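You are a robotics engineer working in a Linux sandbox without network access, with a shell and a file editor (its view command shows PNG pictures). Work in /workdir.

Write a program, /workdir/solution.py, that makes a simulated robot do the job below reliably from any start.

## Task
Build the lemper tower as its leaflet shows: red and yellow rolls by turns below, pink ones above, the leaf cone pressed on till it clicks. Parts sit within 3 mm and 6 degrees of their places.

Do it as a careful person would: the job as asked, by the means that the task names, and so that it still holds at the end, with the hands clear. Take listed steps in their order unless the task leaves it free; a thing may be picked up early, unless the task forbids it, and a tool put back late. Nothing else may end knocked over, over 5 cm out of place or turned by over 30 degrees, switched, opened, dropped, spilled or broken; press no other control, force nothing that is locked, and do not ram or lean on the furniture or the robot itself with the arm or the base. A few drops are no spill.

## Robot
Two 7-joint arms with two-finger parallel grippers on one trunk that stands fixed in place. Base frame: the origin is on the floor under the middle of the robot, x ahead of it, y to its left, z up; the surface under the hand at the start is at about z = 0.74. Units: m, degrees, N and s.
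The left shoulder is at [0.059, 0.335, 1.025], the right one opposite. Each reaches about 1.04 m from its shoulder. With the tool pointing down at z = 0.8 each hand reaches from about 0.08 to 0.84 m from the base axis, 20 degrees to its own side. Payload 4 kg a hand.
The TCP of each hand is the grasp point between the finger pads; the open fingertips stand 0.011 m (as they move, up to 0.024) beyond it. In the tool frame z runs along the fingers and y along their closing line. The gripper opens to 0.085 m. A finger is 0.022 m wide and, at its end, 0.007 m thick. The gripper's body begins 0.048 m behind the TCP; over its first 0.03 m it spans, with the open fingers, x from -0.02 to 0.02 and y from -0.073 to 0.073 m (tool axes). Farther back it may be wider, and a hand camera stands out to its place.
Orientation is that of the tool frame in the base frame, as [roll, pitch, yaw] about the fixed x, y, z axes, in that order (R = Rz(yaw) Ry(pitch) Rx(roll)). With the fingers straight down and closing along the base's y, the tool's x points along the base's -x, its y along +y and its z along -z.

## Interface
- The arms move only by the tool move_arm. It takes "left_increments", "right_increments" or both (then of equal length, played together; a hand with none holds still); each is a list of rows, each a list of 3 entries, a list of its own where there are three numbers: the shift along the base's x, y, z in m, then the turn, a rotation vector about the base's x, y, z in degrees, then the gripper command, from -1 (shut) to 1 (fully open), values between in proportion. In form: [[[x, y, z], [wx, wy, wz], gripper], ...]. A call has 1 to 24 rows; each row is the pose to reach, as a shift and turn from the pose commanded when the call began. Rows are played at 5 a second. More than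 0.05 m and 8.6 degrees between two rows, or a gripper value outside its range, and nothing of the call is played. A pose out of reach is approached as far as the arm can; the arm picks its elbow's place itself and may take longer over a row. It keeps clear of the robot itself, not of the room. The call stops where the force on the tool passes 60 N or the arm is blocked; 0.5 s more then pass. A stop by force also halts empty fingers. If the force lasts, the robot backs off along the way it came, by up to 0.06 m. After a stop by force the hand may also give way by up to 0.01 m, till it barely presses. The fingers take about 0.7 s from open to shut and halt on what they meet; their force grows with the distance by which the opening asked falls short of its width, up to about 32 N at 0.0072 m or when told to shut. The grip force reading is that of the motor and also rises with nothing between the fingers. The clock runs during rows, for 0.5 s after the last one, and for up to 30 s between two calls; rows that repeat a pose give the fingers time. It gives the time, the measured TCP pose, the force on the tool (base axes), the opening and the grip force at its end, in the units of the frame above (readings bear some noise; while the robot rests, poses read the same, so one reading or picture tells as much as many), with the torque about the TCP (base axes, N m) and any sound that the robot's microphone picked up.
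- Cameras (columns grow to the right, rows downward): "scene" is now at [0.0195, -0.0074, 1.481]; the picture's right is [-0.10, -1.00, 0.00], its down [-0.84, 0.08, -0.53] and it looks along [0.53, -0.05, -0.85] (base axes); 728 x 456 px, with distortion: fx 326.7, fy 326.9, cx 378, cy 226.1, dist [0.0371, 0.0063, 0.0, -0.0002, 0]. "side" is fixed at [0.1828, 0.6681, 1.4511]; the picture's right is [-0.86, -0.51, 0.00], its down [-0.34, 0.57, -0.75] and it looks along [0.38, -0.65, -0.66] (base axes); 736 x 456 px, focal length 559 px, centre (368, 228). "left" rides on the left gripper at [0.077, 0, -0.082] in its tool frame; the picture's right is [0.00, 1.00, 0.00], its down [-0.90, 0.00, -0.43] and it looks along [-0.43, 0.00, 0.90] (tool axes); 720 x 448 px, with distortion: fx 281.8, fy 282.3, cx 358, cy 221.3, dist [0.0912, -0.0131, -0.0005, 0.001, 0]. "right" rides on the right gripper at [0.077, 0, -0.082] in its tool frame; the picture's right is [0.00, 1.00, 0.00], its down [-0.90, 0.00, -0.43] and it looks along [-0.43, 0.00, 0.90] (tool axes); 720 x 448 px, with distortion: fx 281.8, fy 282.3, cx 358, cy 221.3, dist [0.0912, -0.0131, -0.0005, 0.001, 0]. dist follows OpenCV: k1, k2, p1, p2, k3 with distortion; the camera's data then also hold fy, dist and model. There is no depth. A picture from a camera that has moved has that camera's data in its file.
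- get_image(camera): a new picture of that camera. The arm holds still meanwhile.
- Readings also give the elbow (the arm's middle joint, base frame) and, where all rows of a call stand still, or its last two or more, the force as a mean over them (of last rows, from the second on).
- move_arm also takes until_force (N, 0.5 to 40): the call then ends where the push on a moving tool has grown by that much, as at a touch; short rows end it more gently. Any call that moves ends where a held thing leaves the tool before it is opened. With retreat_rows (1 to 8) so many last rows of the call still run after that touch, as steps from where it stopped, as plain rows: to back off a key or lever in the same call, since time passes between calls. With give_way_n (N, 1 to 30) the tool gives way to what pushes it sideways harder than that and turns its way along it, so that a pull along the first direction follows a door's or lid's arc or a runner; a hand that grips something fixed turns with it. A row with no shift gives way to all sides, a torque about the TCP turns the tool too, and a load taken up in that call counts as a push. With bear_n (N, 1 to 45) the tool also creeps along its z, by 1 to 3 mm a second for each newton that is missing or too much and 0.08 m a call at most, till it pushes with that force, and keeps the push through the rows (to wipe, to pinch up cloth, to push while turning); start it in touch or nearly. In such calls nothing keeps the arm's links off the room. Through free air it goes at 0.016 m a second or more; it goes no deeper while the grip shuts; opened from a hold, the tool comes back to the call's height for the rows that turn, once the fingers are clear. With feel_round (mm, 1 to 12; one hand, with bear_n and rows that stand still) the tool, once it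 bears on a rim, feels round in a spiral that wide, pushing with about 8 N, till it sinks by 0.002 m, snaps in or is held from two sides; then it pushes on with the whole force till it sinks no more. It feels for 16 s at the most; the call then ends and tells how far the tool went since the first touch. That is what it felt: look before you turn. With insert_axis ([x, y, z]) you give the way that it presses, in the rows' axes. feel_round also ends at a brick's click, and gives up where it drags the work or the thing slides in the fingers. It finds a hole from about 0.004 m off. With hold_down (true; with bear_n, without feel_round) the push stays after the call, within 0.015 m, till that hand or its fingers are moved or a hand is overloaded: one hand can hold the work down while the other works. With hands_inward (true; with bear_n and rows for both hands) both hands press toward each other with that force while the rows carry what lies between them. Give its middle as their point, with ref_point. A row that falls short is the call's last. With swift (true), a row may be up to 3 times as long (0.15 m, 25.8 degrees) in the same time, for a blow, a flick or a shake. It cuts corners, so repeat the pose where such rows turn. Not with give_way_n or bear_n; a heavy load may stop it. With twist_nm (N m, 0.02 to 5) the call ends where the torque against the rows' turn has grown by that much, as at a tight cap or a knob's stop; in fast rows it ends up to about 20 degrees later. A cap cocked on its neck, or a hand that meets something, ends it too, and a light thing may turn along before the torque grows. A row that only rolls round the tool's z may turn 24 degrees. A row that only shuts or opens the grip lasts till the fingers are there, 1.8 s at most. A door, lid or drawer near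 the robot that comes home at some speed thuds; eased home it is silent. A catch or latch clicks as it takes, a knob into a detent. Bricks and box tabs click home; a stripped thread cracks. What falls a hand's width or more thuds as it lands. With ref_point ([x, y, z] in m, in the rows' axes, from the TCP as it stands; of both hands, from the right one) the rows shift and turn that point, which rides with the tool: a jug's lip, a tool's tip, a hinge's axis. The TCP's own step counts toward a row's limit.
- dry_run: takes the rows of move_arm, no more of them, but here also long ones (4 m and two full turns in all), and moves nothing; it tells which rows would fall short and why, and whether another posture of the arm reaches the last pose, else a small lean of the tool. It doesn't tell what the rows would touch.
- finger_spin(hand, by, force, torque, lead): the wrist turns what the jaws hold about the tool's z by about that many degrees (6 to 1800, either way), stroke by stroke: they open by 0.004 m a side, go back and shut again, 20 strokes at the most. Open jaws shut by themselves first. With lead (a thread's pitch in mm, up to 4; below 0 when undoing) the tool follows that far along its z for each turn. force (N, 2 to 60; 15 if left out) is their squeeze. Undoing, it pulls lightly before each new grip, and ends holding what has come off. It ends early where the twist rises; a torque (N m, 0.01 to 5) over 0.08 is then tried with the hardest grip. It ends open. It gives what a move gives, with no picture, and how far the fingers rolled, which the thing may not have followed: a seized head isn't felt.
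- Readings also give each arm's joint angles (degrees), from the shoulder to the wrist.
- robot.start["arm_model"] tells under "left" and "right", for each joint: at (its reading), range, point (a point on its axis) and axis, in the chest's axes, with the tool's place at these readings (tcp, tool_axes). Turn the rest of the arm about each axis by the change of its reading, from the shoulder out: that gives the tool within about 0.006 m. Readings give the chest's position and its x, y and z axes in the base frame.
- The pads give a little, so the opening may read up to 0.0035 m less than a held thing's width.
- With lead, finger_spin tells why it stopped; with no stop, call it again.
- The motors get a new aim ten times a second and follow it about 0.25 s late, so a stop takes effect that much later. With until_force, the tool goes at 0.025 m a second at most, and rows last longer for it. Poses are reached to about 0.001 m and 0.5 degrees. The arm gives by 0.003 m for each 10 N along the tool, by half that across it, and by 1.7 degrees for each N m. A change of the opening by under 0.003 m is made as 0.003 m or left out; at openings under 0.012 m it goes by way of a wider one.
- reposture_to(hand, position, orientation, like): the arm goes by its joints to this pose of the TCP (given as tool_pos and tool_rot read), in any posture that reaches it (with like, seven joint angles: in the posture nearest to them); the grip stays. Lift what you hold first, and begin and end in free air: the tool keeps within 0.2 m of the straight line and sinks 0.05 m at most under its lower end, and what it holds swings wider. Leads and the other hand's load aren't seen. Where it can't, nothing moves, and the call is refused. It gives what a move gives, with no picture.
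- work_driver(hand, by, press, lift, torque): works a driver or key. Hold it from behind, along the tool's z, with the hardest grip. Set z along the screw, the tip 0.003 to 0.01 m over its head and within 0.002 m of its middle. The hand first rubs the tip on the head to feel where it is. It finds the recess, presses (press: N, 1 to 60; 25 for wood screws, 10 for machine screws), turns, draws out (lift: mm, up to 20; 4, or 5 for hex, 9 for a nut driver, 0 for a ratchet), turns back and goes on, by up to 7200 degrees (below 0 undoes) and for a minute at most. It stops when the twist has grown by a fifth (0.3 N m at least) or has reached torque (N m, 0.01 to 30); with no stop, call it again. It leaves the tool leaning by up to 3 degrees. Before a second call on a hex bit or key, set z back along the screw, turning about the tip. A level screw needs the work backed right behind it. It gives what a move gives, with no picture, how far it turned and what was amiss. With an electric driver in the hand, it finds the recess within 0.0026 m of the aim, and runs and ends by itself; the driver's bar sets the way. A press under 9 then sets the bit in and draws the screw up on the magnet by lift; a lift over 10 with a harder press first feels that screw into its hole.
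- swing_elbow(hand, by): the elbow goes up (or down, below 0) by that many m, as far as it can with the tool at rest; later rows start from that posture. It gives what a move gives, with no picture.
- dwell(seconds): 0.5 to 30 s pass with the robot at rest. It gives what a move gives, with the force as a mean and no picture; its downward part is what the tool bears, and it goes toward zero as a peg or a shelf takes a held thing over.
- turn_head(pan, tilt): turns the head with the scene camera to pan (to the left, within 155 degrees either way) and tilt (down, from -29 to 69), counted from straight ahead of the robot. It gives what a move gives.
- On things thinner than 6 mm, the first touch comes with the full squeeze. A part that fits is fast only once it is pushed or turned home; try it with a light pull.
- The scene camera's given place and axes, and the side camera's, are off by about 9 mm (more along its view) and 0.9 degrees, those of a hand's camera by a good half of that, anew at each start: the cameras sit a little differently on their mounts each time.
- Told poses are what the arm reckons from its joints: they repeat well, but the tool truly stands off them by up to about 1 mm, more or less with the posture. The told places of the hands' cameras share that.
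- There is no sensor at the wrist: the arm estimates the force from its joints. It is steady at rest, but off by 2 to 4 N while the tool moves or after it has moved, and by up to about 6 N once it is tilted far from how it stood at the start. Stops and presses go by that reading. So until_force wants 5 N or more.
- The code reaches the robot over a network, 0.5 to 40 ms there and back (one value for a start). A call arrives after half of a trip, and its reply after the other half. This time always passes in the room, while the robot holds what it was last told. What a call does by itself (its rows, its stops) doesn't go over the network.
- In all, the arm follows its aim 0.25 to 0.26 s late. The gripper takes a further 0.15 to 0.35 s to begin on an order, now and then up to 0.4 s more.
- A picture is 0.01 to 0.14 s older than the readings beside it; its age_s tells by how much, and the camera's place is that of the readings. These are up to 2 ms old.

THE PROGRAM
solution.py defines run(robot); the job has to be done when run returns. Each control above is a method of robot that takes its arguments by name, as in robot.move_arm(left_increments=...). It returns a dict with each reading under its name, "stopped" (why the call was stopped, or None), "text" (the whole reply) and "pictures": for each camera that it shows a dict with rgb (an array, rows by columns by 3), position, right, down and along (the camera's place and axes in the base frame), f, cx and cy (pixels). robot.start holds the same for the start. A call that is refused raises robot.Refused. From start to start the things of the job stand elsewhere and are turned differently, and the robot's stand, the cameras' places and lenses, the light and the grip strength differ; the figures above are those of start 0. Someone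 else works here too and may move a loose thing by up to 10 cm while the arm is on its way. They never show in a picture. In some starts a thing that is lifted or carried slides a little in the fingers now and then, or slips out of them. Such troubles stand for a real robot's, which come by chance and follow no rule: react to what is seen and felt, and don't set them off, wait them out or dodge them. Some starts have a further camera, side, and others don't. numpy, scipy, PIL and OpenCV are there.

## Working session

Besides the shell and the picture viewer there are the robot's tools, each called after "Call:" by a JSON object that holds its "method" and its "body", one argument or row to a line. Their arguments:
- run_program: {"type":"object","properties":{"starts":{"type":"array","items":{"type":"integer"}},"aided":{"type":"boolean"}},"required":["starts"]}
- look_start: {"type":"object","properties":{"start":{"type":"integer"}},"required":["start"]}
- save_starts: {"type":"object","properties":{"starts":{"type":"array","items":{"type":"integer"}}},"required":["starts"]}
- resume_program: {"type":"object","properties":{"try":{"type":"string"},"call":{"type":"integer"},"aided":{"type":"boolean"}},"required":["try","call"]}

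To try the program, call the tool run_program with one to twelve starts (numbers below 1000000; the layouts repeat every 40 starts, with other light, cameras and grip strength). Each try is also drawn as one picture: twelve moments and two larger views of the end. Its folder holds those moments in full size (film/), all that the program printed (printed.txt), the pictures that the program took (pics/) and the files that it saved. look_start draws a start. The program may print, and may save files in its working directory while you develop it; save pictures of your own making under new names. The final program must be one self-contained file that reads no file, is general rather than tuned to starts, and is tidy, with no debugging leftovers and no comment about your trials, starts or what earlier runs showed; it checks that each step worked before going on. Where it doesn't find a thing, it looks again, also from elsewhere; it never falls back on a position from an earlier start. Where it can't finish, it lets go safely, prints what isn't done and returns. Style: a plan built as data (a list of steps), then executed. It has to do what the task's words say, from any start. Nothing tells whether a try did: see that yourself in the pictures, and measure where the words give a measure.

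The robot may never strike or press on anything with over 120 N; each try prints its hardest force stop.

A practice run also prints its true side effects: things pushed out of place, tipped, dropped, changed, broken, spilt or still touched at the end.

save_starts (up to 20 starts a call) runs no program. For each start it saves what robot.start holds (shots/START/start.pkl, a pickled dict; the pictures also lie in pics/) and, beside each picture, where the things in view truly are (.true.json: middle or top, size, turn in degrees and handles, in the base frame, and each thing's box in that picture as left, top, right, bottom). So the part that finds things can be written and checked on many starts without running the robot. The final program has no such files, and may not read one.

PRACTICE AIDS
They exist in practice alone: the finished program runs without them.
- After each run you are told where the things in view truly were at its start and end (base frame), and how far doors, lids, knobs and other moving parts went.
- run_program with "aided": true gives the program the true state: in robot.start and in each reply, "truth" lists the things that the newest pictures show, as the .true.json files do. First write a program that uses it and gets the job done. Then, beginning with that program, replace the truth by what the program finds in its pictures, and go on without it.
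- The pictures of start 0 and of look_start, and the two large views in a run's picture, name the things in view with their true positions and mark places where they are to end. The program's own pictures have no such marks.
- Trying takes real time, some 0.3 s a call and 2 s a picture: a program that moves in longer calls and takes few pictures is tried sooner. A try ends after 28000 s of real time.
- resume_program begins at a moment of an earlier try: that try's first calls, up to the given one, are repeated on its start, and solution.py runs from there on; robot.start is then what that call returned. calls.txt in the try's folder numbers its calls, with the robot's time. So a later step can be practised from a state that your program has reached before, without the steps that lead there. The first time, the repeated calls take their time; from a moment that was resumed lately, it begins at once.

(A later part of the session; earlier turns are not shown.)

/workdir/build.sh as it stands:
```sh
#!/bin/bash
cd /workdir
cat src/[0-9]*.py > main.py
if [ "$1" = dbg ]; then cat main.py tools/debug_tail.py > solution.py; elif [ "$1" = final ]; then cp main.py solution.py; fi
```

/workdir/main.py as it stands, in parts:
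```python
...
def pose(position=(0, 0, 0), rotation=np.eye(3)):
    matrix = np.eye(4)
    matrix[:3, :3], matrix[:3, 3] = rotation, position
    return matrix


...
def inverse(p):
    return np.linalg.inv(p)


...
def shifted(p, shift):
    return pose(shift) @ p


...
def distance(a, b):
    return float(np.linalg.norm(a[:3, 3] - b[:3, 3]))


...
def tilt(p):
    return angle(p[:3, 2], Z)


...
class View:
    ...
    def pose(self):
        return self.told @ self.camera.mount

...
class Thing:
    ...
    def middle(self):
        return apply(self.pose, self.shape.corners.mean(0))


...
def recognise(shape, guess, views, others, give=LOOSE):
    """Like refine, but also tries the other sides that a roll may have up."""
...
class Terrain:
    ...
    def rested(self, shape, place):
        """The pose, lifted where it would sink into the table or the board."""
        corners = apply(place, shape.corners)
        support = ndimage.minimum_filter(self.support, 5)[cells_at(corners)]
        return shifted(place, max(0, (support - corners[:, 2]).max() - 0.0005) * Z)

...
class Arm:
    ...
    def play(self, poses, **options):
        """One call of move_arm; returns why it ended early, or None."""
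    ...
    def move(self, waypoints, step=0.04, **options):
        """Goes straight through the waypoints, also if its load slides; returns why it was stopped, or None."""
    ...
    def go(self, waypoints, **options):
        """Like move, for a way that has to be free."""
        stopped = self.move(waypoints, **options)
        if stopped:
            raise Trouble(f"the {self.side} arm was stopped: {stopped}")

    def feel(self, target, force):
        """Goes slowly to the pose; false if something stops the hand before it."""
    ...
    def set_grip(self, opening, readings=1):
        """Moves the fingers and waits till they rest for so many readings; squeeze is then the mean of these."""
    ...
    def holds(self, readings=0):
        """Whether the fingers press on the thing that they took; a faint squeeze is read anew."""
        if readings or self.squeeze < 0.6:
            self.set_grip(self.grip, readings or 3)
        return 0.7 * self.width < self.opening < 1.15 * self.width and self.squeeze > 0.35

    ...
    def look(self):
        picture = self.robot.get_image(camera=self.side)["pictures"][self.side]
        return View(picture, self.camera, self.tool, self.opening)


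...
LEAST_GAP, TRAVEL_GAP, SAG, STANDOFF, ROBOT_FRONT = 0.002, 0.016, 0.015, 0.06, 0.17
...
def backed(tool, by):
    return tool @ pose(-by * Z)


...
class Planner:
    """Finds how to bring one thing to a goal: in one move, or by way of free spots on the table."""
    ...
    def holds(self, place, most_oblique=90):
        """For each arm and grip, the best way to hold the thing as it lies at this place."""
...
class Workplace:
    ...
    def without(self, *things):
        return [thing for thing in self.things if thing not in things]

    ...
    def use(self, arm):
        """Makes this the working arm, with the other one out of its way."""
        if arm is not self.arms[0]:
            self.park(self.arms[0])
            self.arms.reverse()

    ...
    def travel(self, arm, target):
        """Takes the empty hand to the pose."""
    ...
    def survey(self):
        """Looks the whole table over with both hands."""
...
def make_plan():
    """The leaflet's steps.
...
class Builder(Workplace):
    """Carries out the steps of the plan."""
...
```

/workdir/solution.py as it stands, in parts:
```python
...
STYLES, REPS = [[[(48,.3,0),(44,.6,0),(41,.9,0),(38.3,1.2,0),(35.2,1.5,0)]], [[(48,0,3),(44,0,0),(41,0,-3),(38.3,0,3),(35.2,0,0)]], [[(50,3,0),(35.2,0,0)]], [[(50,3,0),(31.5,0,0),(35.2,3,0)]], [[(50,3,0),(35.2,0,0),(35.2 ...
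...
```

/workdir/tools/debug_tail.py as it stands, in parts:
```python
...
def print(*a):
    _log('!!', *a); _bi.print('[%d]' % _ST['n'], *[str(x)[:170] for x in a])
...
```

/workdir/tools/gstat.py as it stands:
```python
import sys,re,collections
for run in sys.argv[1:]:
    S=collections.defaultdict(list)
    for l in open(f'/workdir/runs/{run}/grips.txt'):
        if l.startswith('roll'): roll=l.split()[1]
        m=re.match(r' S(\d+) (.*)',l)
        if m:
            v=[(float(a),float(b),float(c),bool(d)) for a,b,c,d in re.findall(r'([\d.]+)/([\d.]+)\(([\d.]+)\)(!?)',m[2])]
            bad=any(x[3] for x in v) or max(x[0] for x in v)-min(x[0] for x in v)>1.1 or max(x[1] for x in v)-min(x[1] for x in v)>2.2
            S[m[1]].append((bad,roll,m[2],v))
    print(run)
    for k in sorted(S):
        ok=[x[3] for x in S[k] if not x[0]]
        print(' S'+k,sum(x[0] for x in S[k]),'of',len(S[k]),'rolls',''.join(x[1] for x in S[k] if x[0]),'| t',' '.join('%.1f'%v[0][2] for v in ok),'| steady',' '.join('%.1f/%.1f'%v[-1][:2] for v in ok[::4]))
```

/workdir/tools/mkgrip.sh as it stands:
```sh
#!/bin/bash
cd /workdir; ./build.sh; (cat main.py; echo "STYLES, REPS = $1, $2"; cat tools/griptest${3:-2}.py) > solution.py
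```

```bash
cd /workdir && python3 tools/gstat.py $(ls runs | grep -E '^038_') | cut -c1-70; for s in 7 55 41 49; do echo == $s; grep -E '!|/[0-9]{2}\.|/[5-9]\.' runs/038_start$s/grips.txt | grep -v ^roll | cut -c1-100 | sort | head -24; done
```

```text
038_start41
 S0 2 of 18 rolls 27 | t 1.8 2.2 1.9 2.0 1.7 1.9 1.9 1.9 1.8 1.9 1.9 2
 S1 2 of 18 rolls 34 | t 1.5 1.5 1.5 1.5 1.5 1.5 1.5 1.5 1.5 1.5 1.5 1
 S2 4 of 18 rolls 0456 | t 0.9 0.9 0.9 1.4 0.9 1.4 1.4 1.4 1.4 1.5 1.4
 S3 0 of 18 rolls  | t 1.6 1.6 1.7 1.7 1.6 1.6 1.7 1.6 1.6 1.6 1.6 1.6
 S4 5 of 18 rolls 24567 | t 1.5 1.6 1.5 1.5 1.5 1.5 1.5 1.6 1.5 1.5 1.
 S5 9 of 18 rolls 001145788 | t 1.3 1.3 1.5 1.3 1.3 1.4 1.3 1.3 1.3 | 
038_start49
 S0 4 of 18 rolls 2456 | t 1.9 1.9 1.9 1.8 1.5 1.7 1.7 2.3 1.8 1.9 1.9
 S1 3 of 18 rolls 238 | t 1.6 1.5 1.6 1.5 1.5 1.5 1.5 1.5 1.5 1.5 1.6 
 S2 3 of 18 rolls 036 | t 1.4 1.0 1.4 0.9 1.5 1.4 0.9 1.4 1.4 1.5 1.4 
 S3 2 of 18 rolls 17 | t 1.6 1.6 1.6 1.6 1.7 1.6 1.6 1.6 1.7 1.6 1.6 1
 S4 0 of 18 rolls  | t 1.5 1.5 1.5 1.5 1.5 1.5 1.5 1.6 1.6 1.5 1.5 1.5
 S5 8 of 18 rolls 02336778 | t 1.3 1.3 1.3 1.3 1.4 1.3 1.4 1.4 1.3 1.4
038_start55
 S0 1 of 16 rolls 1 | t 1.9 1.8 1.9 1.8 1.9 2.1 1.8 1.6 1.8 2.3 2.1 2.
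 S1 2 of 16 rolls 24 | t 1.5 1.5 1.5 1.6 1.6 1.7 1.5 1.6 1.6 1.5 1.6 1
 S2 9 of 16 rolls 112234457 | t 1.5 1.4 1.5 0.9 0.9 1.5 1.4 | steady 3
 S3 2 of 16 rolls 57 | t 1.6 1.6 1.6 1.7 1.6 1.6 1.6 1.6 1.6 1.7 1.6 1
 S4 1 of 16 rolls 1 | t 1.5 1.5 1.6 1.5 1.5 1.5 1.5 1.5 1.5 1.5 1.5 1.
 S5 10 of 16 rolls 1123445568 | t 1.3 1.4 1.4 1.4 1.4 1.3 | steady 35.
038_start7
 S0 2 of 18 rolls 17 | t 2.2 2.0 2.0 1.6 2.1 1.8 1.9 1.7 1.7 2.3 2.1 1
 S1 4 of 18 rolls 3668 | t 1.5 1.5 1.5 1.5 1.5 1.5 1.5 1.5 1.5 1.5 1.5
 S2 7 of 18 rolls 0013456 | t 1.4 1.4 1.4 1.4 1.4 1.4 0.9 0.9 1.4 1.4 
 S3 1 of 18 rolls 0 | t 1.6 1.8 1.6 1.6 1.6 1.6 1.6 1.6 1.6 1.6 1.5 1.
 S4 5 of 18 rolls 12368 | t 1.5 1.5 1.5 1.5 1.5 1.5 1.5 1.5 1.5 1.6 1.
 S5 5 of 18 rolls 01236 | t 1.4 1.3 1.3 1.3 1.3 1.3 1.3 1.3 1.3 1.3 1.
== 7
 S0 34.4/10.9(1.8) 35.2/0.0(1.1)! 35.2/0.1(0.7) 35.2/0.1(1.3) 
 S0 34.8/7.0(1.9) 45.2/0.9(0.9)! 35.2/1.0(0.7) 35.2/1.0(1.3) 
 S1 33.6/15.9(1.5) 36.4/0.0(0.9)! 36.0/0.5(0.8) 36.0/0.1(1.3) 
 S1 34.4/6.1(1.5) 34.8/0.1(0.9)! 35.2/0.1(0.7) 35.2/1.0(1.3) 
 S1 36.0/1.2(1.5) 38.0/0.0(1.2)! 35.6/1.4(0.7) 35.6/1.3(1.3) 
 S1 45.2/0.0(2.5)! 35.6/1.4(1.4) 35.6/1.1(0.7) 35.6/0.8(1.3) 
 S2 29.2/10.1(1.4) 36.4/0.0(0.6)! 36.4/0.0(0.7) 36.4/0.1(1.3) 
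 S2 30.0/12.9(1.4) 35.2/0.2(0.7)! 35.6/0.4(0.7) 35.6/0.3(1.3) 
 S2 33.2/20.9(1.4) 35.6/0.2(0.8)! 36.0/0.7(0.7) 36.0/0.6(1.3) 
 S2 36.0/2.1(0.9) 35.6/1.5(0.7)! 36.0/1.1(0.7) 36.0/0.9(1.3) 
 S2 36.0/2.3(1.4) 35.6/1.0(1.0)! 35.6/0.9(0.7) 35.6/1.3(1.3) 
 S2 36.0/6.3(0.9) 35.6/0.1(1.3)! 35.6/0.0(0.7) 35.6/0.0(1.3) 
 S2 36.0/6.3(0.9) 36.4/0.0(1.1)! 36.4/0.4(0.7) 36.4/0.2(1.3) 
 S3 34.0/18.2(1.6) 35.6/0.6(0.9)! 36.0/0.7(0.7) 36.0/0.6(1.3) 
 S4 34.8/7.5(1.5) 37.6/1.8(0.8)! 40.0/2.1(1.5) 35.6/1.3(1.3) 
 S4 35.2/0.1(2.0)! 35.2/0.0(0.7) 35.2/0.5(0.7) 35.2/0.8(1.3) 
 S4 35.6/0.4(1.9)! 35.2/0.2(0.7) 35.2/0.3(0.7) 35.2/0.3(1.3) 
 S4 35.6/1.1(2.0)! 35.2/0.8(0.7) 35.2/1.0(0.7) 35.2/0.4(1.3) 
 S4 38.8/0.0(2.2)! 35.6/1.3(0.7) 35.6/1.0(0.7) 35.6/0.7(1.3) 
 S5 35.2/0.4(2.0)! 35.2/1.1(0.7) 35.2/0.8(0.7) 35.2/1.3(1.3) 
 S5 35.6/2.0(1.3) 35.6/1.1(1.0)! 35.6/1.0(0.7) 35.6/1.1(1.3) 
 S5 35.6/2.2(1.4)! 35.6/0.8(0.7) 35.6/0.8(0.7) 35.6/0.9(1.3) 
 S5 36.0/2.1(1.3) 36.0/1.5(0.8) 33.2/3.3(0.5)! 34.0/15.8(1.9) 
 S5 36.4/2.9(1.3) 36.0/1.0(0.7)! 35.6/1.1(0.7) 35.6/0.7(1.3) 
== 55
 S0 34.0/9.6(2.4) 32.9/3.2(0.8) 32.9/3.2(0.7) 
 S1 35.7/1.4(1.6) 35.7/1.2(0.5)! 35.7/1.1(0.7) 35.7/0.9(1.3) 
 S1 35.7/1.8(2.1)! 35.7/2.0(0.7) 35.2/0.8(0.7) 35.2/0.9(1.4) 
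 S2 34.7/12.6(1.4) 38.4/0.0(0.7)! 34.0/2.3(1.2) 34.0/2.1(1.4) 
 S2 34.7/6.2(0.9) 34.0/2.5(0.8) 34.0/2.6(0.7) 
 S2 35.7/1.1(1.7)! 35.7/1.3(0.7) 35.7/1.2(0.7) 35.7/0.7(1.4) 
 S2 35.7/1.3(1.5) 35.7/1.3(0.5)! 35.7/1.3(0.7) 35.7/1.0(1.3) 
 S2 35.7/1.3(1.5)! 35.7/1.1(0.8) 35.7/1.2(0.7) 35.7/1.3(1.3) 
 S2 35.7/1.9(1.9)! 35.7/1.6(0.5)! 35.2/1.3(1.5) 35.7/1.0(1.3) 
 S2 35.7/9.9(0.9) 34.0/2.3(0.8) 34.0/2.1(0.7) 
 S2 36.1/2.2(0.9) 34.7/0.0(1.3)! 35.2/1.4(0.7) 35.2/1.4(1.3) 
 S2 36.1/7.3(0.9) 35.7/1.6(0.9)! 35.7/1.5(0.8) 35.7/1.5(1.3) 
 S3 31.5/24.9(1.6) 35.7/0.0(0.9)! 35.7/0.0(0.7) 35.7/0.0(1.4) 
 S4 35.7/1.1(1.2)! 35.7/1.3(0.8) 35.7/1.2(0.7) 35.7/1.6(1.3) 
 S5 34.5/3.5(1.6)! 34.0/2.0(0.7) 34.0/1.8(0.7) 34.0/2.1(1.4) 
 S5 34.5/6.8(1.3) 35.7/0.0(1.1)! 35.7/0.2(0.7) 35.7/0.0(1.3) 
 S5 34.5/8.8(1.3) 35.7/0.1(1.3)! 35.7/0.1(0.8) 35.7/0.5(1.3) 
 S5 35.2/1.1(2.1)! 35.2/1.4(0.7) 35.2/1.5(0.7) 35.2/1.5(1.3) 
 S5 35.2/1.2(2.0)! 35.7/1.1(0.7) 35.7/1.2(0.7) 35.7/1.7(1.4) 
 S5 35.7/1.2(2.0)! 35.7/1.1(0.8) 35.7/0.8(0.7) 35.7/0.8(1.3) 
 S5 35.7/1.2(2.0)! 35.7/1.4(0.7) 35.7/0.4(0.7) 35.7/1.1(1.4) 
 S5 35.7/1.4(1.6)! 35.7/1.2(0.7) 35.7/1.2(0.7) 35.7/1.4(1.4) 
 S5 35.7/1.8(1.6)! 35.7/1.3(0.7) 35.7/1.2(0.8) 35.7/0.9(1.3) 
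 S5 35.7/2.2(1.3) 35.7/1.6(0.5)! 35.7/1.4(0.8) 35.2/1.2(1.3) 
== 41
 S0 34.6/11.8(1.9) 35.7/0.1(0.9)! 36.1/0.9(0.7) 36.1/1.0(1.4) 
 S0 34.6/6.5(1.7) 36.5/0.1(1.0)! 36.5/0.5(0.7) 36.5/0.7(1.3) 
 S1 33.1/15.6(1.7) 35.3/0.1(0.9)! 35.7/1.2(0.7) 35.7/0.7(1.3) 
 S1 35.0/6.5(1.5) 35.7/0.1(0.9)! 35.7/1.6(0.7) 35.7/1.4(1.3) 
 S2 31.5/17.4(1.4) 35.7/0.3(0.8)! 35.7/0.3(0.7) 35.7/0.7(1.3) 
 S2 33.8/5.7(1.4) 35.7/1.4(0.6)! 35.3/0.7(0.8) 35.3/0.8(1.3) 
 S2 36.5/2.4(1.4) 36.5/1.7(0.7)! 36.5/2.2(0.8) 36.5/2.5(1.3) 
 S2 36.5/2.6(0.9) 36.1/1.7(1.0)! 36.1/1.5(0.7) 36.1/1.5(1.4) 
 S4 32.7/0.0(2.2) 36.1/2.0(0.5)! 36.1/1.2(0.7) 36.1/1.5(1.3) 
 S4 35.7/0.0(1.9)! 35.7/0.2(0.7) 35.7/1.1(0.7) 35.7/0.6(1.3) 
 S4 35.7/1.2(2.2)! 35.3/1.0(0.7) 35.3/0.5(0.7) 35.3/1.2(1.3) 
 S4 35.7/2.0(2.1)! 35.7/1.7(0.7) 35.7/1.1(0.7) 35.7/1.9(1.3) 
 S4 42.9/1.7(1.9)! 35.7/1.2(0.7) 35.7/1.4(0.7) 35.7/1.2(1.3) 
 S5 31.9/18.4(1.6) 36.1/0.5(0.8)! 36.1/1.1(0.7) 36.1/1.1(1.3) 
 S5 35.3/4.6(1.5) 36.1/1.3(0.8)! 36.1/1.6(0.7) 36.1/1.8(1.3) 
 S5 35.7/2.0(1.5)! 35.7/1.1(0.7) 35.7/1.2(0.7) 35.7/0.8(1.4) 
 S5 35.7/2.1(1.3) 35.7/1.0(0.5)! 35.7/2.0(0.7) 35.7/1.1(1.3) 
 S5 35.7/2.3(1.3) 35.7/1.2(1.0)! 35.7/1.3(0.7) 35.7/2.1(1.3) 
 S5 35.7/9.1(1.4) 36.5/0.0(1.1)! 36.1/1.3(1.2) 36.1/1.2(1.3) 
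 S5 36.1/1.1(1.3) 35.7/0.7(0.7)! 35.7/1.9(0.7) 35.7/1.0(1.3) 
 S5 36.1/3.1(1.3) 35.7/2.2(0.9)! 35.7/1.8(0.7) 35.7/1.5(1.3) 
 S5 36.1/7.8(1.3) 35.7/0.8(1.1)! 35.7/1.1(0.7) 35.7/1.1(1.3) 
== 49
 S0 30.4/12.3(1.5) 35.3/0.1(0.8)! 35.7/0.7(0.7) 35.7/0.9(1.3) 
 S0 33.2/18.7(1.9) 34.9/0.0(0.9)! 35.3/0.5(0.7) 35.3/0.9(1.3) 
 S0 33.6/18.9(1.8) 35.7/0.1(0.8)! 35.9/0.7(0.7) 35.9/1.2(1.3) 
 S0 34.4/11.9(1.8) 35.7/0.1(0.9)! 35.9/0.6(0.7) 35.9/0.3(1.3) 
 S1 31.9/15.8(1.5) 35.7/0.0(1.0)! 35.9/0.9(0.7) 35.9/1.2(1.3) 
 S1 34.9/6.3(1.5) 35.7/0.2(1.0)! 35.9/1.3(0.7) 35.7/0.5(1.3) 
 S1 35.9/1.3(1.8)! 35.9/1.2(0.8) 35.9/0.8(0.7) 35.9/1.1(1.3) 
 S2 31.9/16.3(1.0) 35.7/0.1(0.8)! 35.9/1.7(0.7) 35.9/1.4(1.3) 
 S2 34.9/4.7(0.9) 35.7/0.0(1.0)! 35.9/0.6(0.7) 35.9/0.5(1.3) 
 S2 35.9/4.9(0.9) 35.3/0.1(1.0)! 35.7/0.3(0.7) 35.9/0.8(1.3) 
 S3 35.7/8.3(1.6) 34.9/0.1(1.3)! 35.3/0.4(0.7) 35.3/0.9(1.3) 
 S5 29.6/10.0(1.5) 35.7/0.0(0.6)! 35.9/0.6(0.8) 35.9/0.6(1.3) 
 S5 30.0/10.9(1.4) 35.7/0.0(0.7)! 35.9/1.0(0.7) 35.9/0.7(1.3) 
 S5 35.3/0.7(2.0)! 35.3/0.9(0.7) 35.3/1.6(0.7) 35.3/0.7(1.3) 
 S5 35.3/5.7(1.3) 44.1/1.4(0.8)! 35.7/1.3(0.7) 35.7/1.5(1.3) 
 S5 35.7/0.1(2.1)! 35.9/0.9(0.7) 36.3/0.7(0.7) 35.9/0.4(1.3) 
 S5 35.7/5.5(1.3) 35.3/0.2(1.0)! 35.7/1.1(0.7) 35.3/1.6(1.3) 
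 S5 35.9/2.7(1.4)! 35.7/1.0(0.8) 35.7/1.6(0.7) 35.7/0.6(1.3) 
 S5 36.3/2.2(1.4) 35.9/1.4(0.7) 35.9/1.5(0.6)! 35.9/0.6(1.3) 
```

```bash
cd /workdir && sed -n 1,135p src/30_shapes.py
```

```text
# ------------------------------------------------------------------------------------ shapes

ANY = -1
Edges = namedtuple("Edges", "points along outward inner outer")
Skin = namedtuple("Skin", "points normals colours")
Grip = namedtuple("Grip", "tool width opening cost")


def edges(points, along, outward, inner, outer=ANY, keep=slice(None)):
    """Samples of a visible edge, with the colours on its inner and its outer side."""
    count = len(points)
    return Edges(points[keep], *(np.broadcast_to(v, (count, 3))[keep] for v in (along, outward)),
                 *(np.broadcast_to(c, count)[keep] for c in (inner, outer)))


def joined(parts):
    return type(parts[0])(*(np.concatenate(column) for column in zip(*parts)))


def facing(eye, points, normals):
    return (unit(eye - points) * normals).sum(-1)


def bore_edges(eye, radius, z, side):
    """The dark mouth of a bore in an end face that looks along side * Z."""
    out = spokes(20)
    points = out * radius + z * Z
    return edges(points, np.cross(Z, out), out, DARK, keep=facing(eye, points, side * Z) > 0.4)


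def lathe(profile, step):
    """Evenly spread points and normals on a solid of revolution; profile lists (radius, z)."""
    points, normals = [], []
    for (r0, z0), (r1, z1) in zip(profile, profile[1:]):
        length = np.hypot(r1 - r0, z1 - z0)
        rings = max(1, round(length / step))
        for t in (np.arange(rings) + 0.5) / rings:
            radius = r0 + t * (r1 - r0)
            out = spokes(max(3, round(2 * np.pi * radius * length / rings / step ** 2)))
            points.append(out * radius + (z0 + t * (z1 - z0)) * Z)
            normals.append((out * (z1 - z0) - (r1 - r0) * Z) / length)
    return np.concatenate(points), np.concatenate(normals)


def grip_on(point, frame, lean, bite, width, cost=0.0, play=0.007):
    """The jaws close along the frame's y; their tips reach bite past the point, leaning from its z."""
    tool = pose(point) @ frame @ turn(Y, lean) @ DOWN @ pose((bite - finger_reach(width)) * Z)
    return Grip(tool, width, width + 2 * play, cost)


class Convex:
    """A convex part: corners span it, paint() colours it, marks() are the edges drawn on it.

    rests are the ways it may lie, twins the turns that leave it looking the same. It is sought
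    where its cue colour shows on one of its levels. screens are boxes that stand for what it hides.
    """
    step, size, blob, scan, period, post = 0.004, 0.04, 0.008, (0.018, 0.003, 15), 180, (0, 0)
    soft, round, steady, sure, leeway, sway = False, True, 2, 0.40, 5.0, 2.5

    @property
    def solid(self):
        return self.skin.points

    def pressed(self, axis, opening):
        """The shape that it has between jaws that close along this axis."""
        return self

    def square(self, place):
        """The same pose, spun so that the shape's grips suit the way it lies."""
        if not 20 < tilt(place) < 160:
            return place
        return place @ turn(Z, wrap(heading(place[2, :3]), 180))

    def outline(self, eye):
        ahead = unit(self.corners.mean(0) - eye)
        across = np.linalg.svd(ahead[None])[2][1:]
        rays = self.corners - eye
        flat = rays @ across.T / (rays @ ahead)[:, None]
        loop = self.corners[cv2.convexHull(flat.astype(np.float32), returnPoints=False)[:, 0]]
        steps = np.roll(loop, -1, 0) - loop
        lengths = np.linalg.norm(steps - np.outer(steps @ ahead, ahead), axis=1)
        run = np.r_[0, np.cumsum(lengths)]
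        at = np.arange(0.001, run[-1], 0.0025)
        k = np.searchsorted(run, at) - 1
        points = loop[k] + steps[k] * ((at - run[k]) / lengths[k])[:, None]
        outward = unit(np.cross(steps[k], points - eye))
        outward *= np.sign(((points - self.corners.mean(0)) * outward).sum(1))[:, None]
        return edges(points, unit(steps[k]), outward, self.paint(points))

    def edges(self, eye):
        return joined([self.outline(eye), *self.marks(eye)])

    def visible(self, eye):
        """How much of its area each point of the skin shows to the eye."""
        return np.maximum(facing(eye, self.skin.points, self.skin.normals) - 0.15, 0)


class Roll(Convex):
    """A soft roll lies along its y; the diamond on its band looks along its z."""
    count, levels, taper = 3, (0.030,), 0.915
    soft, round, steady, sure, sway = True, False, 4, 0.5, 1.0
    core = np.array([0.038, 0.060, 0.034])

    def __init__(self, colour, squash=np.ones(3)):
        self.name, self.cue = f"{COLOURS[colour]} roll", colour
        self.half = np.array([0.0201, 0.0298, 0.0175]) * squash
        self.band, self.diamond = 0.017 * squash[1], np.array([0.0117, 0.0084]) * squash[:2]
        ring, _ = self.section(40)
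        rings = ((self.band, 1), (self.half[1], self.taper))
        self.corners = np.concatenate([ring * scale + side * y * Y for y, scale in rings for side in (1, -1)])
        ring, normals = self.section(32)
        points = [ring * (1 if abs(y) < self.band else 0.95) + y * Y for y in np.arange(-0.028, 0.029, self.step)]
        normals = [normals] * len(points)
        cap = np.array(list(product(np.arange(-0.014, 0.015, self.step), [0], np.arange(-0.012, 0.013, self.step))))
        for side in (1, -1):
            points.append(cap + side * self.half[1] * Y)
            normals.append(np.tile(side * Y, (len(cap), 1)))
        points = np.concatenate(points)
        self.skin = Skin(points, np.concatenate(normals), self.paint(points))
        self.screens = np.array([(-self.half * s, self.half * s) for s in ((1, 1, 0.7), (0.7, 1, 1))])
        normals = np.repeat([Z, X, -Z, -X], 5, 0)
        points = normals * self.half + np.outer(np.tile((-0.0115, -0.003, 0, 0.003, 0.0115), 4), Y)
        self.band_spots = points, normals
        self.rests = [*(turn(Y, a) for a in (0, 90, 180, 270)), turn(X, 90)]
        self.twins = [np.eye(4), turn(Z, 180)]
        frames = ((turn(Z, 90), 0.0), (np.eye(4), 1.5), (turn(X, 90), 0.5))
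        self.grips = [grip_on((0, 0, 0), frame, lean, bite, width, cost + extra, play)
                      for (frame, cost), width in zip(frames, self.core) for lean in range(0, 360, 15)
                      for bite, extra, play in ((0.007, 0, 0.007), (0.002, 1, 0.005))]

    def square(self, place):
        return place

    @cached_property
    def dented(self):
```

```bash
cd /workdir && cat > tools/griptest7.py <<'EOF'


def run(robot):
    out = open('grips.txt', 'w')
    b = Builder(robot, make_plan())
    b.survey()
    rolls = [t for t in b.things if t.shape.soft]
    n = 0
    def truth(near):
        T = robot.get_image(camera=arm.side)['truth']; T = T['things'] if isinstance(T, dict) else T
        t = min(T, key=lambda t: np.linalg.norm(np.array(t['centre']) - near))
        return np.array(t['centre']), t['yaw'], t['tilt']
    for i, thing in enumerate(rolls):
        pl = Planner(b.arms, b.terrain, thing, b.without(thing))
        hs = [(h.cost, k, h) for k, h in pl.holds(thing.pose).items() if abs(thing.shape.grips[k[1]].width - .038) < 1e-4]
        if not hs: continue
        _, (arm, k), h = min(hs, key=lambda x: x[0])
        opening = thing.shape.grips[k].opening
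        b.use(arm); arm.grip = opening
        out.write('\nroll %d %s %s %s lean %.0f' % (i, arm.side, thing.shape.name, thing.middle.round(3), 180 - tilt(h.tool)))
        n += 1
        try:
          b.travel(arm, backed(h.tool, STANDOFF)); place = thing.pose
          for rep in range(REPS):
            v = arm.look()
            place, merit = recognise(thing.shape, place, [v], b.without(thing), (0.006, 0.006, 0.002, 3, 3, 10))
            if merit < .5: break
            place = b.terrain.rested(thing.shape, place)
            centre = place @ inverse(thing.pose) @ h.tool
            k = (rep + n) % len(STYLES); asked, off, slow = STYLES[k]
            centre = centre @ pose(off / 1000 * Y)
            c0 = truth(place[:3, 3])
            arm.set_grip(asked / 1000); line = 'free %.1f ' % (arm.opening * 1000)
            arm.go([backed(centre, 0.030)]); f0 = arm.force
            st = arm.move([centre], step=0.01, until_force=slow) if slow else arm.move([centre], step=0.005)
            line += '%s short %.1f F %.1f ' % ('STOP' if st else '', 1000 * distance(arm.tool, centre), (arm.force - f0)[2])
            arm.set_grip(arm.grip, 2); c1 = truth(c0[0])
            line += '%.1f/%.1f moved %s %.0f %.0f ' % (arm.opening * 1000, arm.squeeze, (centre[:3, :3].T @ (c1[0] - c0[0]) * 1000).round(1), c1[1] - c0[1], c1[2] - c0[2])
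            at = arm.aim
            st = arm.move([shifted(at, 0.03 * Z)], step=0.015); arm.set_grip(arm.grip, 2); c2 = truth(c1[0] + 0.03 * Z)
            line += '| lift %s %.1f/%.1f %s' % ('STOP' if st else '', arm.opening * 1000, arm.squeeze, ((c2[0] - c0[0]) * 1000).round(1))
            arm.feel(at, 5); arm.set_grip(opening); arm.move([backed(centre, STANDOFF)])
            out.write('\n S%d %s' % (k, line)); out.flush()
        except Trouble: pass
EOF
tools/mkgrip.sh "[(35.2,0,0),(35.2,1.5,0),(34,0,8)]" 3 7
```

```text
(no output)
```

Call:
{"method": "run_program", "body": {
  "starts": [55],
  "aided": true
}}

```text
start 55: the program crashed; ended at 360 s after 229 calls; force stops 0; side effects: none; picture: runs/039_start55/film.png
truly, at the start (base frame, m): tower base middle [0.52, 0.109, 0.816], turned -90.0 degrees; bamboo spacer middle [0.455, -0.301, 0.778], turned 56.0 degrees; upper tier middle [0.416, -0.137, 0.773], turned 12.0 degrees; red party roll middle [0.355, 0.27, 0.759], turned 33.0 degrees; yellow party roll middle [0.335, 0.37, 0.757], turned 1.0 degrees; red party roll middle [0.503, 0.519, 0.766], turned 2.0 degrees; yellow party roll middle [0.635, 0.525, 0.766], turned 45.0 degrees; red party roll middle [0.585, 0.448, 0.766], turned -75.0 degrees; yellow party roll middle [0.521, 0.294, 0.766], turned -88.0 degrees; pink party roll middle [0.439, 0.464, 0.766], turned -87.0 degrees; pink party roll middle [0.521, 0.379, 0.766], turned -94.0 degrees; pink party roll middle [0.615, 0.308, 0.766], turned 177.0 degrees; leaf cone middle [0.62, -0.383, 0.753], turned 159.0 degrees; tower parts board middle [0.52, 0.109, 0.744], turned -90.0 degrees
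truly, at the end (base frame, m): 
Traceback (most recent call last):
  File "solution.py", line 2026, in run
    c0 = truth(place[:3, 3])
  File "solution.py", line 2005, in truth
    t = min(T, key=lambda t: np.linalg.norm(np.array(t['centre']) - near))
ValueError: min() iterable argument is empty
```

```bash
cd /workdir && cat runs/039_start55/grips.txt
```

```text
roll 1 left red roll [0.585 0.448 0.766] lean 3
 S1 free 35.2  short 1.3 F 3.0 35.7/1.4 moved [0.4 2.2 0.1] 0 0 | lift  35.7/1.4 [ 1. -2. 30.]
 S2 free 34.5 STOP short 15.5 F 1.0 34.5/0.8 moved [0. 0. 0.] 0 0 | lift  34.0/0.1 [0. 0. 0.]
 S0 free 35.2  short 2.5 F 1.8 36.1/1.2 moved [0.7 1.2 0. ] 0 0 | lift  35.7/0.7 [ 1. -1. 29.]
roll 2 left red roll [0.503 0.517 0.766] lean 2
 S2 free 33.6 STOP short 17.1 F 1.3 33.6/0.3 moved [ 0. -1.  0.] 0 0 | lift  33.6/0.1 [1. 0. 0.]
 S0 free 35.7  short 1.5 F 3.1 35.2/1.7 moved [ 0.1 -2.   0. ] 0 1 | lift  35.2/1.4 [ 3. -1. 30.]
 S1 free 35.2  short 1.5 F 4.0 35.7/2.0 moved [ 0. -1.  0.] 0 0 | lift  35.7/1.1 [ 1. -1. 29.]
roll 3 left yellow roll [0.635 0.525 0.764] lean 2
 S0 free 35.7  short 2.4 F 2.0 35.2/0.9 moved [ 0.  -1.4 -0. ] 0 0 | lift  35.2/0.5 [ 0.  1. 30.]
 S1 free 35.2  short 1.0 F 1.2 35.7/0.6 moved [0.7 0.7 0. ] 1 0 | lift  35.7/0.8 [ 0. -1. 30.]
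 S2 free 34.5 STOP short 15.8 F 1.5 34.5/0.4 moved [0. 0. 0.] 1 0 | lift  34.5/0.1 [-1.  0.  0.]
roll 4 right yellow roll [0.336 0.369 0.758] lean 17
 S1 free 35.2  short 1.0 F 1.9 35.7/1.6 moved [2.9 1.1 0.7] 0 -1 | lift  35.7/0.6 [ 1.  4. 30.]
```

```bash
cd /workdir && python3 - <<'EOF'
s=open('tools/griptest7.py').read()
s=s.replace("        t = min(T,","        if not T: return near, 0, 0\n        t = min(T,")
s=s.replace("arm.set_grip(arm.grip, 2); c1","arm.set_grip(arm.grip, 5); c1")
s=s.replace("st = arm.move([centre], step=0.01, until_force=slow) if slow else arm.move([centre], step=0.005)",
"""st = None
            if slow:
                for d in (20, 18, 16, 14, 12, 10, 8):
                    arm.play([backed(centre, d / 1000)] * 3); line += '%.1f ' % (arm.force - f0)[2]
            st = arm.move([centre], step=0.005)""")
s=s.replace("(c1[0] - c0[0]) * 1000).round(1), c1[1] - c0[1], c1[2] - c0[2])","(c1[0] - c0[0]) * 1000).round(0), c1[1] - c0[1], c1[2] - c0[2])")
open('tools/griptest7.py','w').write(s)
EOF
tools/mkgrip.sh "[(35.2,0,0),(35.2,1.5,0),(35.2,0,1)]" 3 7
```

```text
(no output)
```

Call:
{"method": "run_program", "body": {
  "starts": [55,7],
  "aided": true
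}}

```text
start 55: the program ran to its end; ended at 829 s after 620 calls; force stops 0; side effects: lt roll4 broken; picture: runs/040_start55/film.png
truly, at the start (base frame, m): tower base middle [0.52, 0.109, 0.816], turned -90.0 degrees; bamboo spacer middle [0.455, -0.301, 0.778], turned 56.0 degrees; upper tier middle [0.416, -0.137, 0.773], turned 12.0 degrees; red party roll middle [0.355, 0.27, 0.759], turned 33.0 degrees; yellow party roll middle [0.335, 0.37, 0.757], turned 1.0 degrees; red party roll middle [0.503, 0.519, 0.766], turned 2.0 degrees; yellow party roll middle [0.635, 0.525, 0.766], turned 45.0 degrees; red party roll middle [0.585, 0.448, 0.766], turned -75.0 degrees; yellow party roll middle [0.521, 0.294, 0.766], turned -88.0 degrees; pink party roll middle [0.439, 0.464, 0.766], turned -87.0 degrees; pink party roll middle [0.521, 0.379, 0.766], turned -94.0 degrees; pink party roll middle [0.615, 0.308, 0.766], turned 177.0 degrees; leaf cone middle [0.62, -0.383, 0.753], turned 159.0 degrees; tower parts board middle [0.52, 0.109, 0.744], turned -90.0 degrees
truly, at the end (base frame, m): tower base middle [0.539, 0.066, 0.816], turned -90.0 degrees; bamboo spacer middle [0.455, -0.301, 0.778], turned 56.0 degrees; upper tier middle [0.416, -0.137, 0.773], turned 12.0 degrees; red party roll middle [0.355, 0.27, 0.759], turned 33.0 degrees; yellow party roll middle [0.339, 0.38, 0.757], turned 2.0 degrees; red party roll middle [0.505, 0.517, 0.766], turned 2.0 degrees; yellow party roll middle [0.636, 0.525, 0.766], turned 45.0 degrees; red party roll middle [0.587, 0.445, 0.766], turned -75.0 degrees; yellow party roll middle [0.523, 0.292, 0.766], turned -88.0 degrees; pink party roll middle [0.442, 0.461, 0.766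], turned -87.0 degrees; pink party roll middle [0.52, 0.378, 0.765], turned -94.0 degrees; pink party roll middle [0.617, 0.307, 0.766], turned 177.0 degrees; leaf cone middle [0.62, -0.383, 0.753], turned 159.0 degrees; tower parts board middle [0.52, 0.109, 0.744], turned -90.0 degrees; tower leaflet middle [0.873, 0.178, 0.873], turned -103.0 degrees; pan support middle [0.639, 0.42, 0.451], turned -90.0 degrees

start 7: the program ran to its end; ended at 739 s after 548 calls; force stops 1, the hardest at 76 N; side effects: lt roll5 broken; picture: runs/040_start7/film.png
truly, at the start (base frame, m): tower base middle [0.432, 0.035, 0.816], turned -91.0 degrees; bamboo spacer middle [0.284, -0.362, 0.769], turned 128.0 degrees; upper tier middle [0.428, -0.205, 0.773], turned -91.0 degrees; red party roll middle [0.28, 0.22, 0.759], turned -137.0 degrees; yellow party roll middle [0.354, 0.306, 0.766], turned -95.0 degrees; red party roll middle [0.424, 0.369, 0.766], turned -63.0 degrees; yellow party roll middle [0.55, 0.458, 0.766], turned -158.0 degrees; red party roll middle [0.52, 0.303, 0.766], turned -95.0 degrees; yellow party roll middle [0.41, 0.211, 0.766], turned -6.0 degrees; pink party roll middle [0.331, 0.402, 0.766], turned 54.0 degrees; pink party roll middle [0.437, 0.305, 0.766], turned -95.0 degrees; pink party roll middle [0.511, 0.203, 0.766], turned 44.0 degrees; leaf cone middle [0.452, -0.355, 0.762], turned 175.0 degrees; tower parts board middle [0.432, 0.035, 0.744], turned -91.0 degrees
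truly, at the end (base frame, m): tower base middle [0.414, 0.011, 0.816], turned -90.0 degrees; bamboo spacer middle [0.284, -0.362, 0.769], turned 128.0 degrees; upper tier middle [0.428, -0.205, 0.773], turned -91.0 degrees; red party roll middle [0.278, 0.224, 0.757], turned -139.0 degrees; yellow party roll middle [0.348, 0.309, 0.766], turned -97.0 degrees; red party roll middle [0.428, 0.364, 0.766], turned -65.0 degrees; yellow party roll middle [0.545, 0.455, 0.766], turned -160.0 degrees; red party roll middle [0.519, 0.296, 0.766], turned -96.0 degrees; yellow party roll middle [0.407, 0.211, 0.763], turned -7.0 degrees; pink party roll middle [0.329, 0.411, 0.766], turned 52.0 degrees; pink party roll middle [0.436, 0.298, 0.766], turned -97.0 degrees; pink party roll middle [0.509, 0.204, 0.768], turned 42.0 degrees; leaf cone middle [0.451, -0.359, 0.762], turned -149.0 degrees; tower parts board middle [0.432, 0.035, 0.744], turned -91.0 degrees; drip pan middle [0.569, -0.635, 0.75], turned -90.0 degrees; pan support middle [0.539, 0.37, 0.451], turned -90.0 degrees
```

```bash
cd /workdir && cat runs/040_start*/grips.txt | cut -c1-150
```

```text
roll 1 left red roll [0.585 0.447 0.766] lean 1
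 S1 free 35.2  short 1.7 F 2.7 35.7/1.1 moved [ 0.  2. -0.] 0 0 | lift  35.7/0.9 [ 1. -2. 30.]
 S2 free 35.7 0.1 0.0 1.5 3.7 2.4 1.3 0.6  short 0.4 F 0.3 35.7/0.1 moved [ 1.  1. -0.] 0 0 | lift  35.7/0.1 [ 1. -1.  0.]
 S0 free 35.7  short 0.6 F -0.6 35.7/0.1 moved [0. 0. 0.] 0 0 | lift  35.7/0.1 [0. 0. 0.]
roll 2 left red roll [0.503 0.517 0.766] lean 2
 S2 free 35.7 -0.5 0.5 -0.6 1.6 2.3 5.6 0.2  short 0.8 F 1.4 36.3/1.3 moved [ 0. -1.  0.] 0 0 | lift  36.1/1.0 [ 1.  0. 30.]
 S0 free 35.2  short 1.7 F 1.6 35.7/1.3 moved [ 0. -1.  0.] 0 0 | lift  35.7/1.6 [ 1.  0. 30.]
 S1 free 35.2  short 1.4 F 2.4 36.1/1.6 moved [1. 0. 0.] 0 0 | lift  35.7/1.0 [ 0. -1. 29.]
roll 3 left yellow roll [0.635 0.525 0.765] lean 1
 S0 free 35.7  short 0.5 F 1.0 35.7/1.2 moved [ 1. -1. -1.] 0 0 | lift  35.7/1.6 [ 2.  0. 31.]
 S1 free 35.2  short 1.4 F 2.6 35.7/1.5 moved [-0.  1. -0.] 0 0 | lift  35.7/1.1 [-1. -1. 30.]
 S2 free 35.7 -0.4 0.2 1.2 2.0 0.6 1.5 2.2  short 0.3 F 2.3 35.7/1.1 moved [ 0. -1.  0.] 0 0 | lift  35.7/1.1 [ 0.  1. 30.]
roll 4 right yellow roll [0.336 0.369 0.758] lean 17
 S1 free 35.2  short 0.5 F 2.7 35.7/1.3 moved [4. 2. 1.] 0 -1 | lift  35.7/1.1 [ 1.  3. 30.]
 S2 free 35.7 0.2 0.9 2.4 2.0 1.3 2.2 1.3  short 0.6 F 2.2 36.1/1.2 moved [3. 0. 1.] 0 -2 | lift  36.1/0.6 [ 0.  3. 30.]
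 S0 free 35.7  short 0.7 F 0.0 35.7/1.5 moved [3. 1. 1.] 2 180 | lift STOP 35.7/1.1 [ 0.8  2.4 17.8]
roll 5 left yellow roll [0.521 0.292 0.766] lean 0
 S2 free 35.7 1.5 0.2 -1.3 1.2 2.6 0.4 0.9  short 0.6 F 4.5 35.7/1.3 moved [-0.  1. -0.] 0 0 | lift  35.7/1.1 [ 0. -1. 30.]
 S0 free 35.7  short 0.9 F 1.1 36.1/0.9 moved [ 1. -1. -1.] 0 0 | lift  36.3/1.1 [ 1.  1. 31.]
 S1 free 35.2 STOP short 7.3 F 16.6 35.7/1.3 moved [-0.  1. -0.] 0 0 | lift  35.7/1.3 [ 0. -1. 29.]
roll 6 left pink roll [0.614 0.307 0.766] lean 1
 S0 free 35.2  short 1.4 F 1.8 35.7/1.0 moved [-0. -1.  0.] 0 0 | lift  35.7/1.1 [ 1.  0. 29.]
 S1 free 35.7  short 1.8 F -0.2 35.2/0.6 moved [0. 0. 0.] 0 1 | lift  35.2/0.5 [ 0.  1. 30.]
 S2 free 35.2 -1.2 -2.1 -2.2 -1.2 -2.3 -0.6 -1.1  short 0.5 F -0.9 35.2/0.3 moved [-0. -1.  0.] 0 0 | lift  35.2/0.1 [0. 0. 0.]
roll 7 left pink roll [0.44  0.463 0.766] lean 0
 S1 free 35.2 STOP short 8.1 F 14.4 35.7/1.3 moved [1. 2. 0.] 0 0 | lift  35.7/1.0 [ 1. -2. 30.]
 S2 free 35.7 0.0 -1.1 -0.3 1.4 3.7 5.7 9.3 STOP short 2.4 F 0.2 35.2/1.4 moved [1. 2. 0.] 0 0 | lift  35.2/1.5 [ 1. -2. 30.]
 S0 free 35.2 STOP short 8.9 F 17.8 37.5/6.9 moved [ 1. -1.  2.] 0 1 | lift STOP 35.7/1.0 [ 0.  1. 21.]
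roll 8 left pink roll [0.521 0.377 0.766] lean 0
 S2 free 35.7 -0.4 1.2 2.0 2.7 4.1 7.3 10.7 STOP short 8.2 F 20.5 37.5/7.0 moved [ 1. -0.  3.] 0 0 | lift STOP 35.7/0.1 [-1. -1. -1.]
 S0 free 35.7  short 0.8 F 2.3 36.1/1.0 moved [-0. -1.  0.] 0 0 | lift  36.1/0.3 [ 0.  1. 31.]
 S1 free 34.7  short 0.6 F 0.6 35.2/0.9 moved [ 0.  1. -1.] 0 0 | lift  35.2/1.4 [ 0. -1. 30.]
roll 0 right red roll [0.278 0.221 0.759] lean 27
 S1 free 35.2  short 2.2 F 4.0 36.0/2.1 moved [-4.  1.  3.] -2 -19 | lift  36.0/1.9 [-3.  3. 26.]
roll 1 left red roll [0.521 0.302 0.766] lean 1
 S2 free 35.2 -2.3 -1.8 -0.2 0.7 2.4 5.7 8.5  short 1.1 F 2.0 35.6/1.3 moved [0. 2. 0.] 0 0 | lift  35.6/0.8 [ 0. -2. 29.]
 S0 free 35.6  short 0.5 F -0.1 35.6/1.0 moved [-1.  2. -0.] -1 0 | lift  35.6/0.9 [-1. -2. 30.]
 S1 free 35.2  short 1.2 F -1.6 35.6/0.8 moved [ 0.  4. -0.] -1 0 | lift  35.6/0.8 [ 0. -3. 30.]
roll 2 left red roll [0.426 0.369 0.766] lean 1
 S0 free 35.6  short 0.9 F 1.0 35.6/1.2 moved [ 0.  2. -0.] -1 0 | lift  35.6/1.1 [ 1. -2. 30.]
 S1 free 35.6  short 1.3 F 3.5 35.2/1.5 moved [ 0.  2. -0.] 0 0 | lift  35.2/1.1 [ 2. -2. 30.]
 S2 free 35.2 0.6 0.0 -0.7 0.5 1.9 4.5 4.4  short 1.4 F 0.2 35.6/1.1 moved [1. 2. 0.] -1 0 | lift  35.6/0.9 [ 1. -1. 30.]
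roll 3 left yellow roll [0.41  0.211 0.766] lean 1
 S1 free 35.6 STOP short 8.8 F 13.1 36.8/3.5 moved [ 0. -6.  1.] -1 36 | lift STOP 35.6/0.1 [-3.  0. -3.]
roll 4 left yellow roll [0.355 0.308 0.766] lean 15
 S2 free 35.6 -0.9 0.1 2.0 -1.7 0.1 -1.3 -0.7  short 0.5 F -0.9 36.0/0.8 moved [3. 1. 1.] 0 0 | lift  35.6/0.4 [-3.  1. 27.]
 S0 free 35.6  short 0.4 F 2.3 36.0/0.9 moved [2. 1. 1.] 0 0 | lift  36.0/1.1 [-2.  0. 28.]
 S1 free 34.8  short 0.2 F -1.7 35.2/0.9 moved [1. 2. 0.] -1 0 | lift  35.2/0.8 [-1.  2. 28.]
roll 5 left yellow roll [0.551 0.457 0.767] lean 1
 S0 free 35.2  short 1.0 F 1.7 35.6/0.9 moved [ 1.  1. -0.] -1 0 | lift  35.6/0.9 [-1. -1. 30.]
 S1 free 35.6  short 0.3 F 0.1 35.6/0.2 moved [ 1.  3. -0.] -1 0 | lift  35.6/0.1 [-2. -2.  0.]
 S2 free 35.6 -1.7 0.4 0.4 0.3 -1.3 0.0 0.9  short 0.3 F 0.5 35.6/0.1 moved [ 0.  2. -0.] 0 0 | lift  35.6/0.1 [-1. -1.  0.]
roll 6 left pink roll [0.512 0.202 0.766] lean 2
 S1 free 35.6  short 0.8 F -2.0 36.0/0.4 moved [-1.  3. -3.] -2 61 | lift  35.6/0.1 [-4. -3.  3.]
roll 7 left pink roll [0.438 0.305 0.766] lean 1
 S2 free 35.6 0.7 -0.5 -1.3 -0.6 2.3 2.5 1.1  short 0.4 F 2.2 35.6/1.3 moved [0. 2. 0.] -1 0 | lift  35.2/0.9 [-1. -2. 30.]
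 S0 free 35.2  short 0.5 F 1.2 35.2/1.1 moved [0. 0. 0.] 0 0 | lift  35.2/1.0 [-1.  0. 29.]
 S1 free 35.2  short 0.6 F 2.0 35.6/1.0 moved [-1.  4. -0.] 0 0 | lift  35.6/0.9 [ 0. -4. 30.]
roll 8 left pink roll [0.333 0.404 0.767] lean 20
 S0 free 35.6  short 0.6 F 0.9 35.6/1.3 moved [2. 2. 1.] -1 0 | lift  35.6/1.2 [-1.  3. 30.]
 S1 free 35.6  short 0.2 F 0.7 36.0/0.2 moved [2. 3. 1.] 0 0 | lift  36.0/0.3 [-1.  4. 30.]
 S2 free 34.8 0.1 1.7 2.4 0.5 1.1 -0.1 1.4  short 0.8 F 2.2 35.2/1.0 moved [2. 1. 1.] -1 0 | lift  35.2/1.1 [-2.  2. 30.]
```

```bash
cd /workdir; R(){ python3 -c "
import sys
a=[float(x) for x in sys.argv[2:]];d=float(sys.argv[1]);print([(x,round(d*(i+1),2)) for i,x in enumerate(a)])" "$@"; }
tools/mkgrip.sh "[[$(R .3 48 44 41 38.25 36.6)], [$(R .3 48 44 41 38.25 36.0)], [$(R .2 48 46 44 42 40.5 39 37.5 36.3 35.2)], [$(R .3 48 44 41 38.25), $(R 0 36.6)], [$(R .3 48 44 41 38.25 37.1)], [$(R .15 47.2 46.2 45.2 44.2 43.2 42.2 41.2 40.2 39.2 38.2 37.2 36.2 35.2)]]" 12 5
```

```text
(no output)
```

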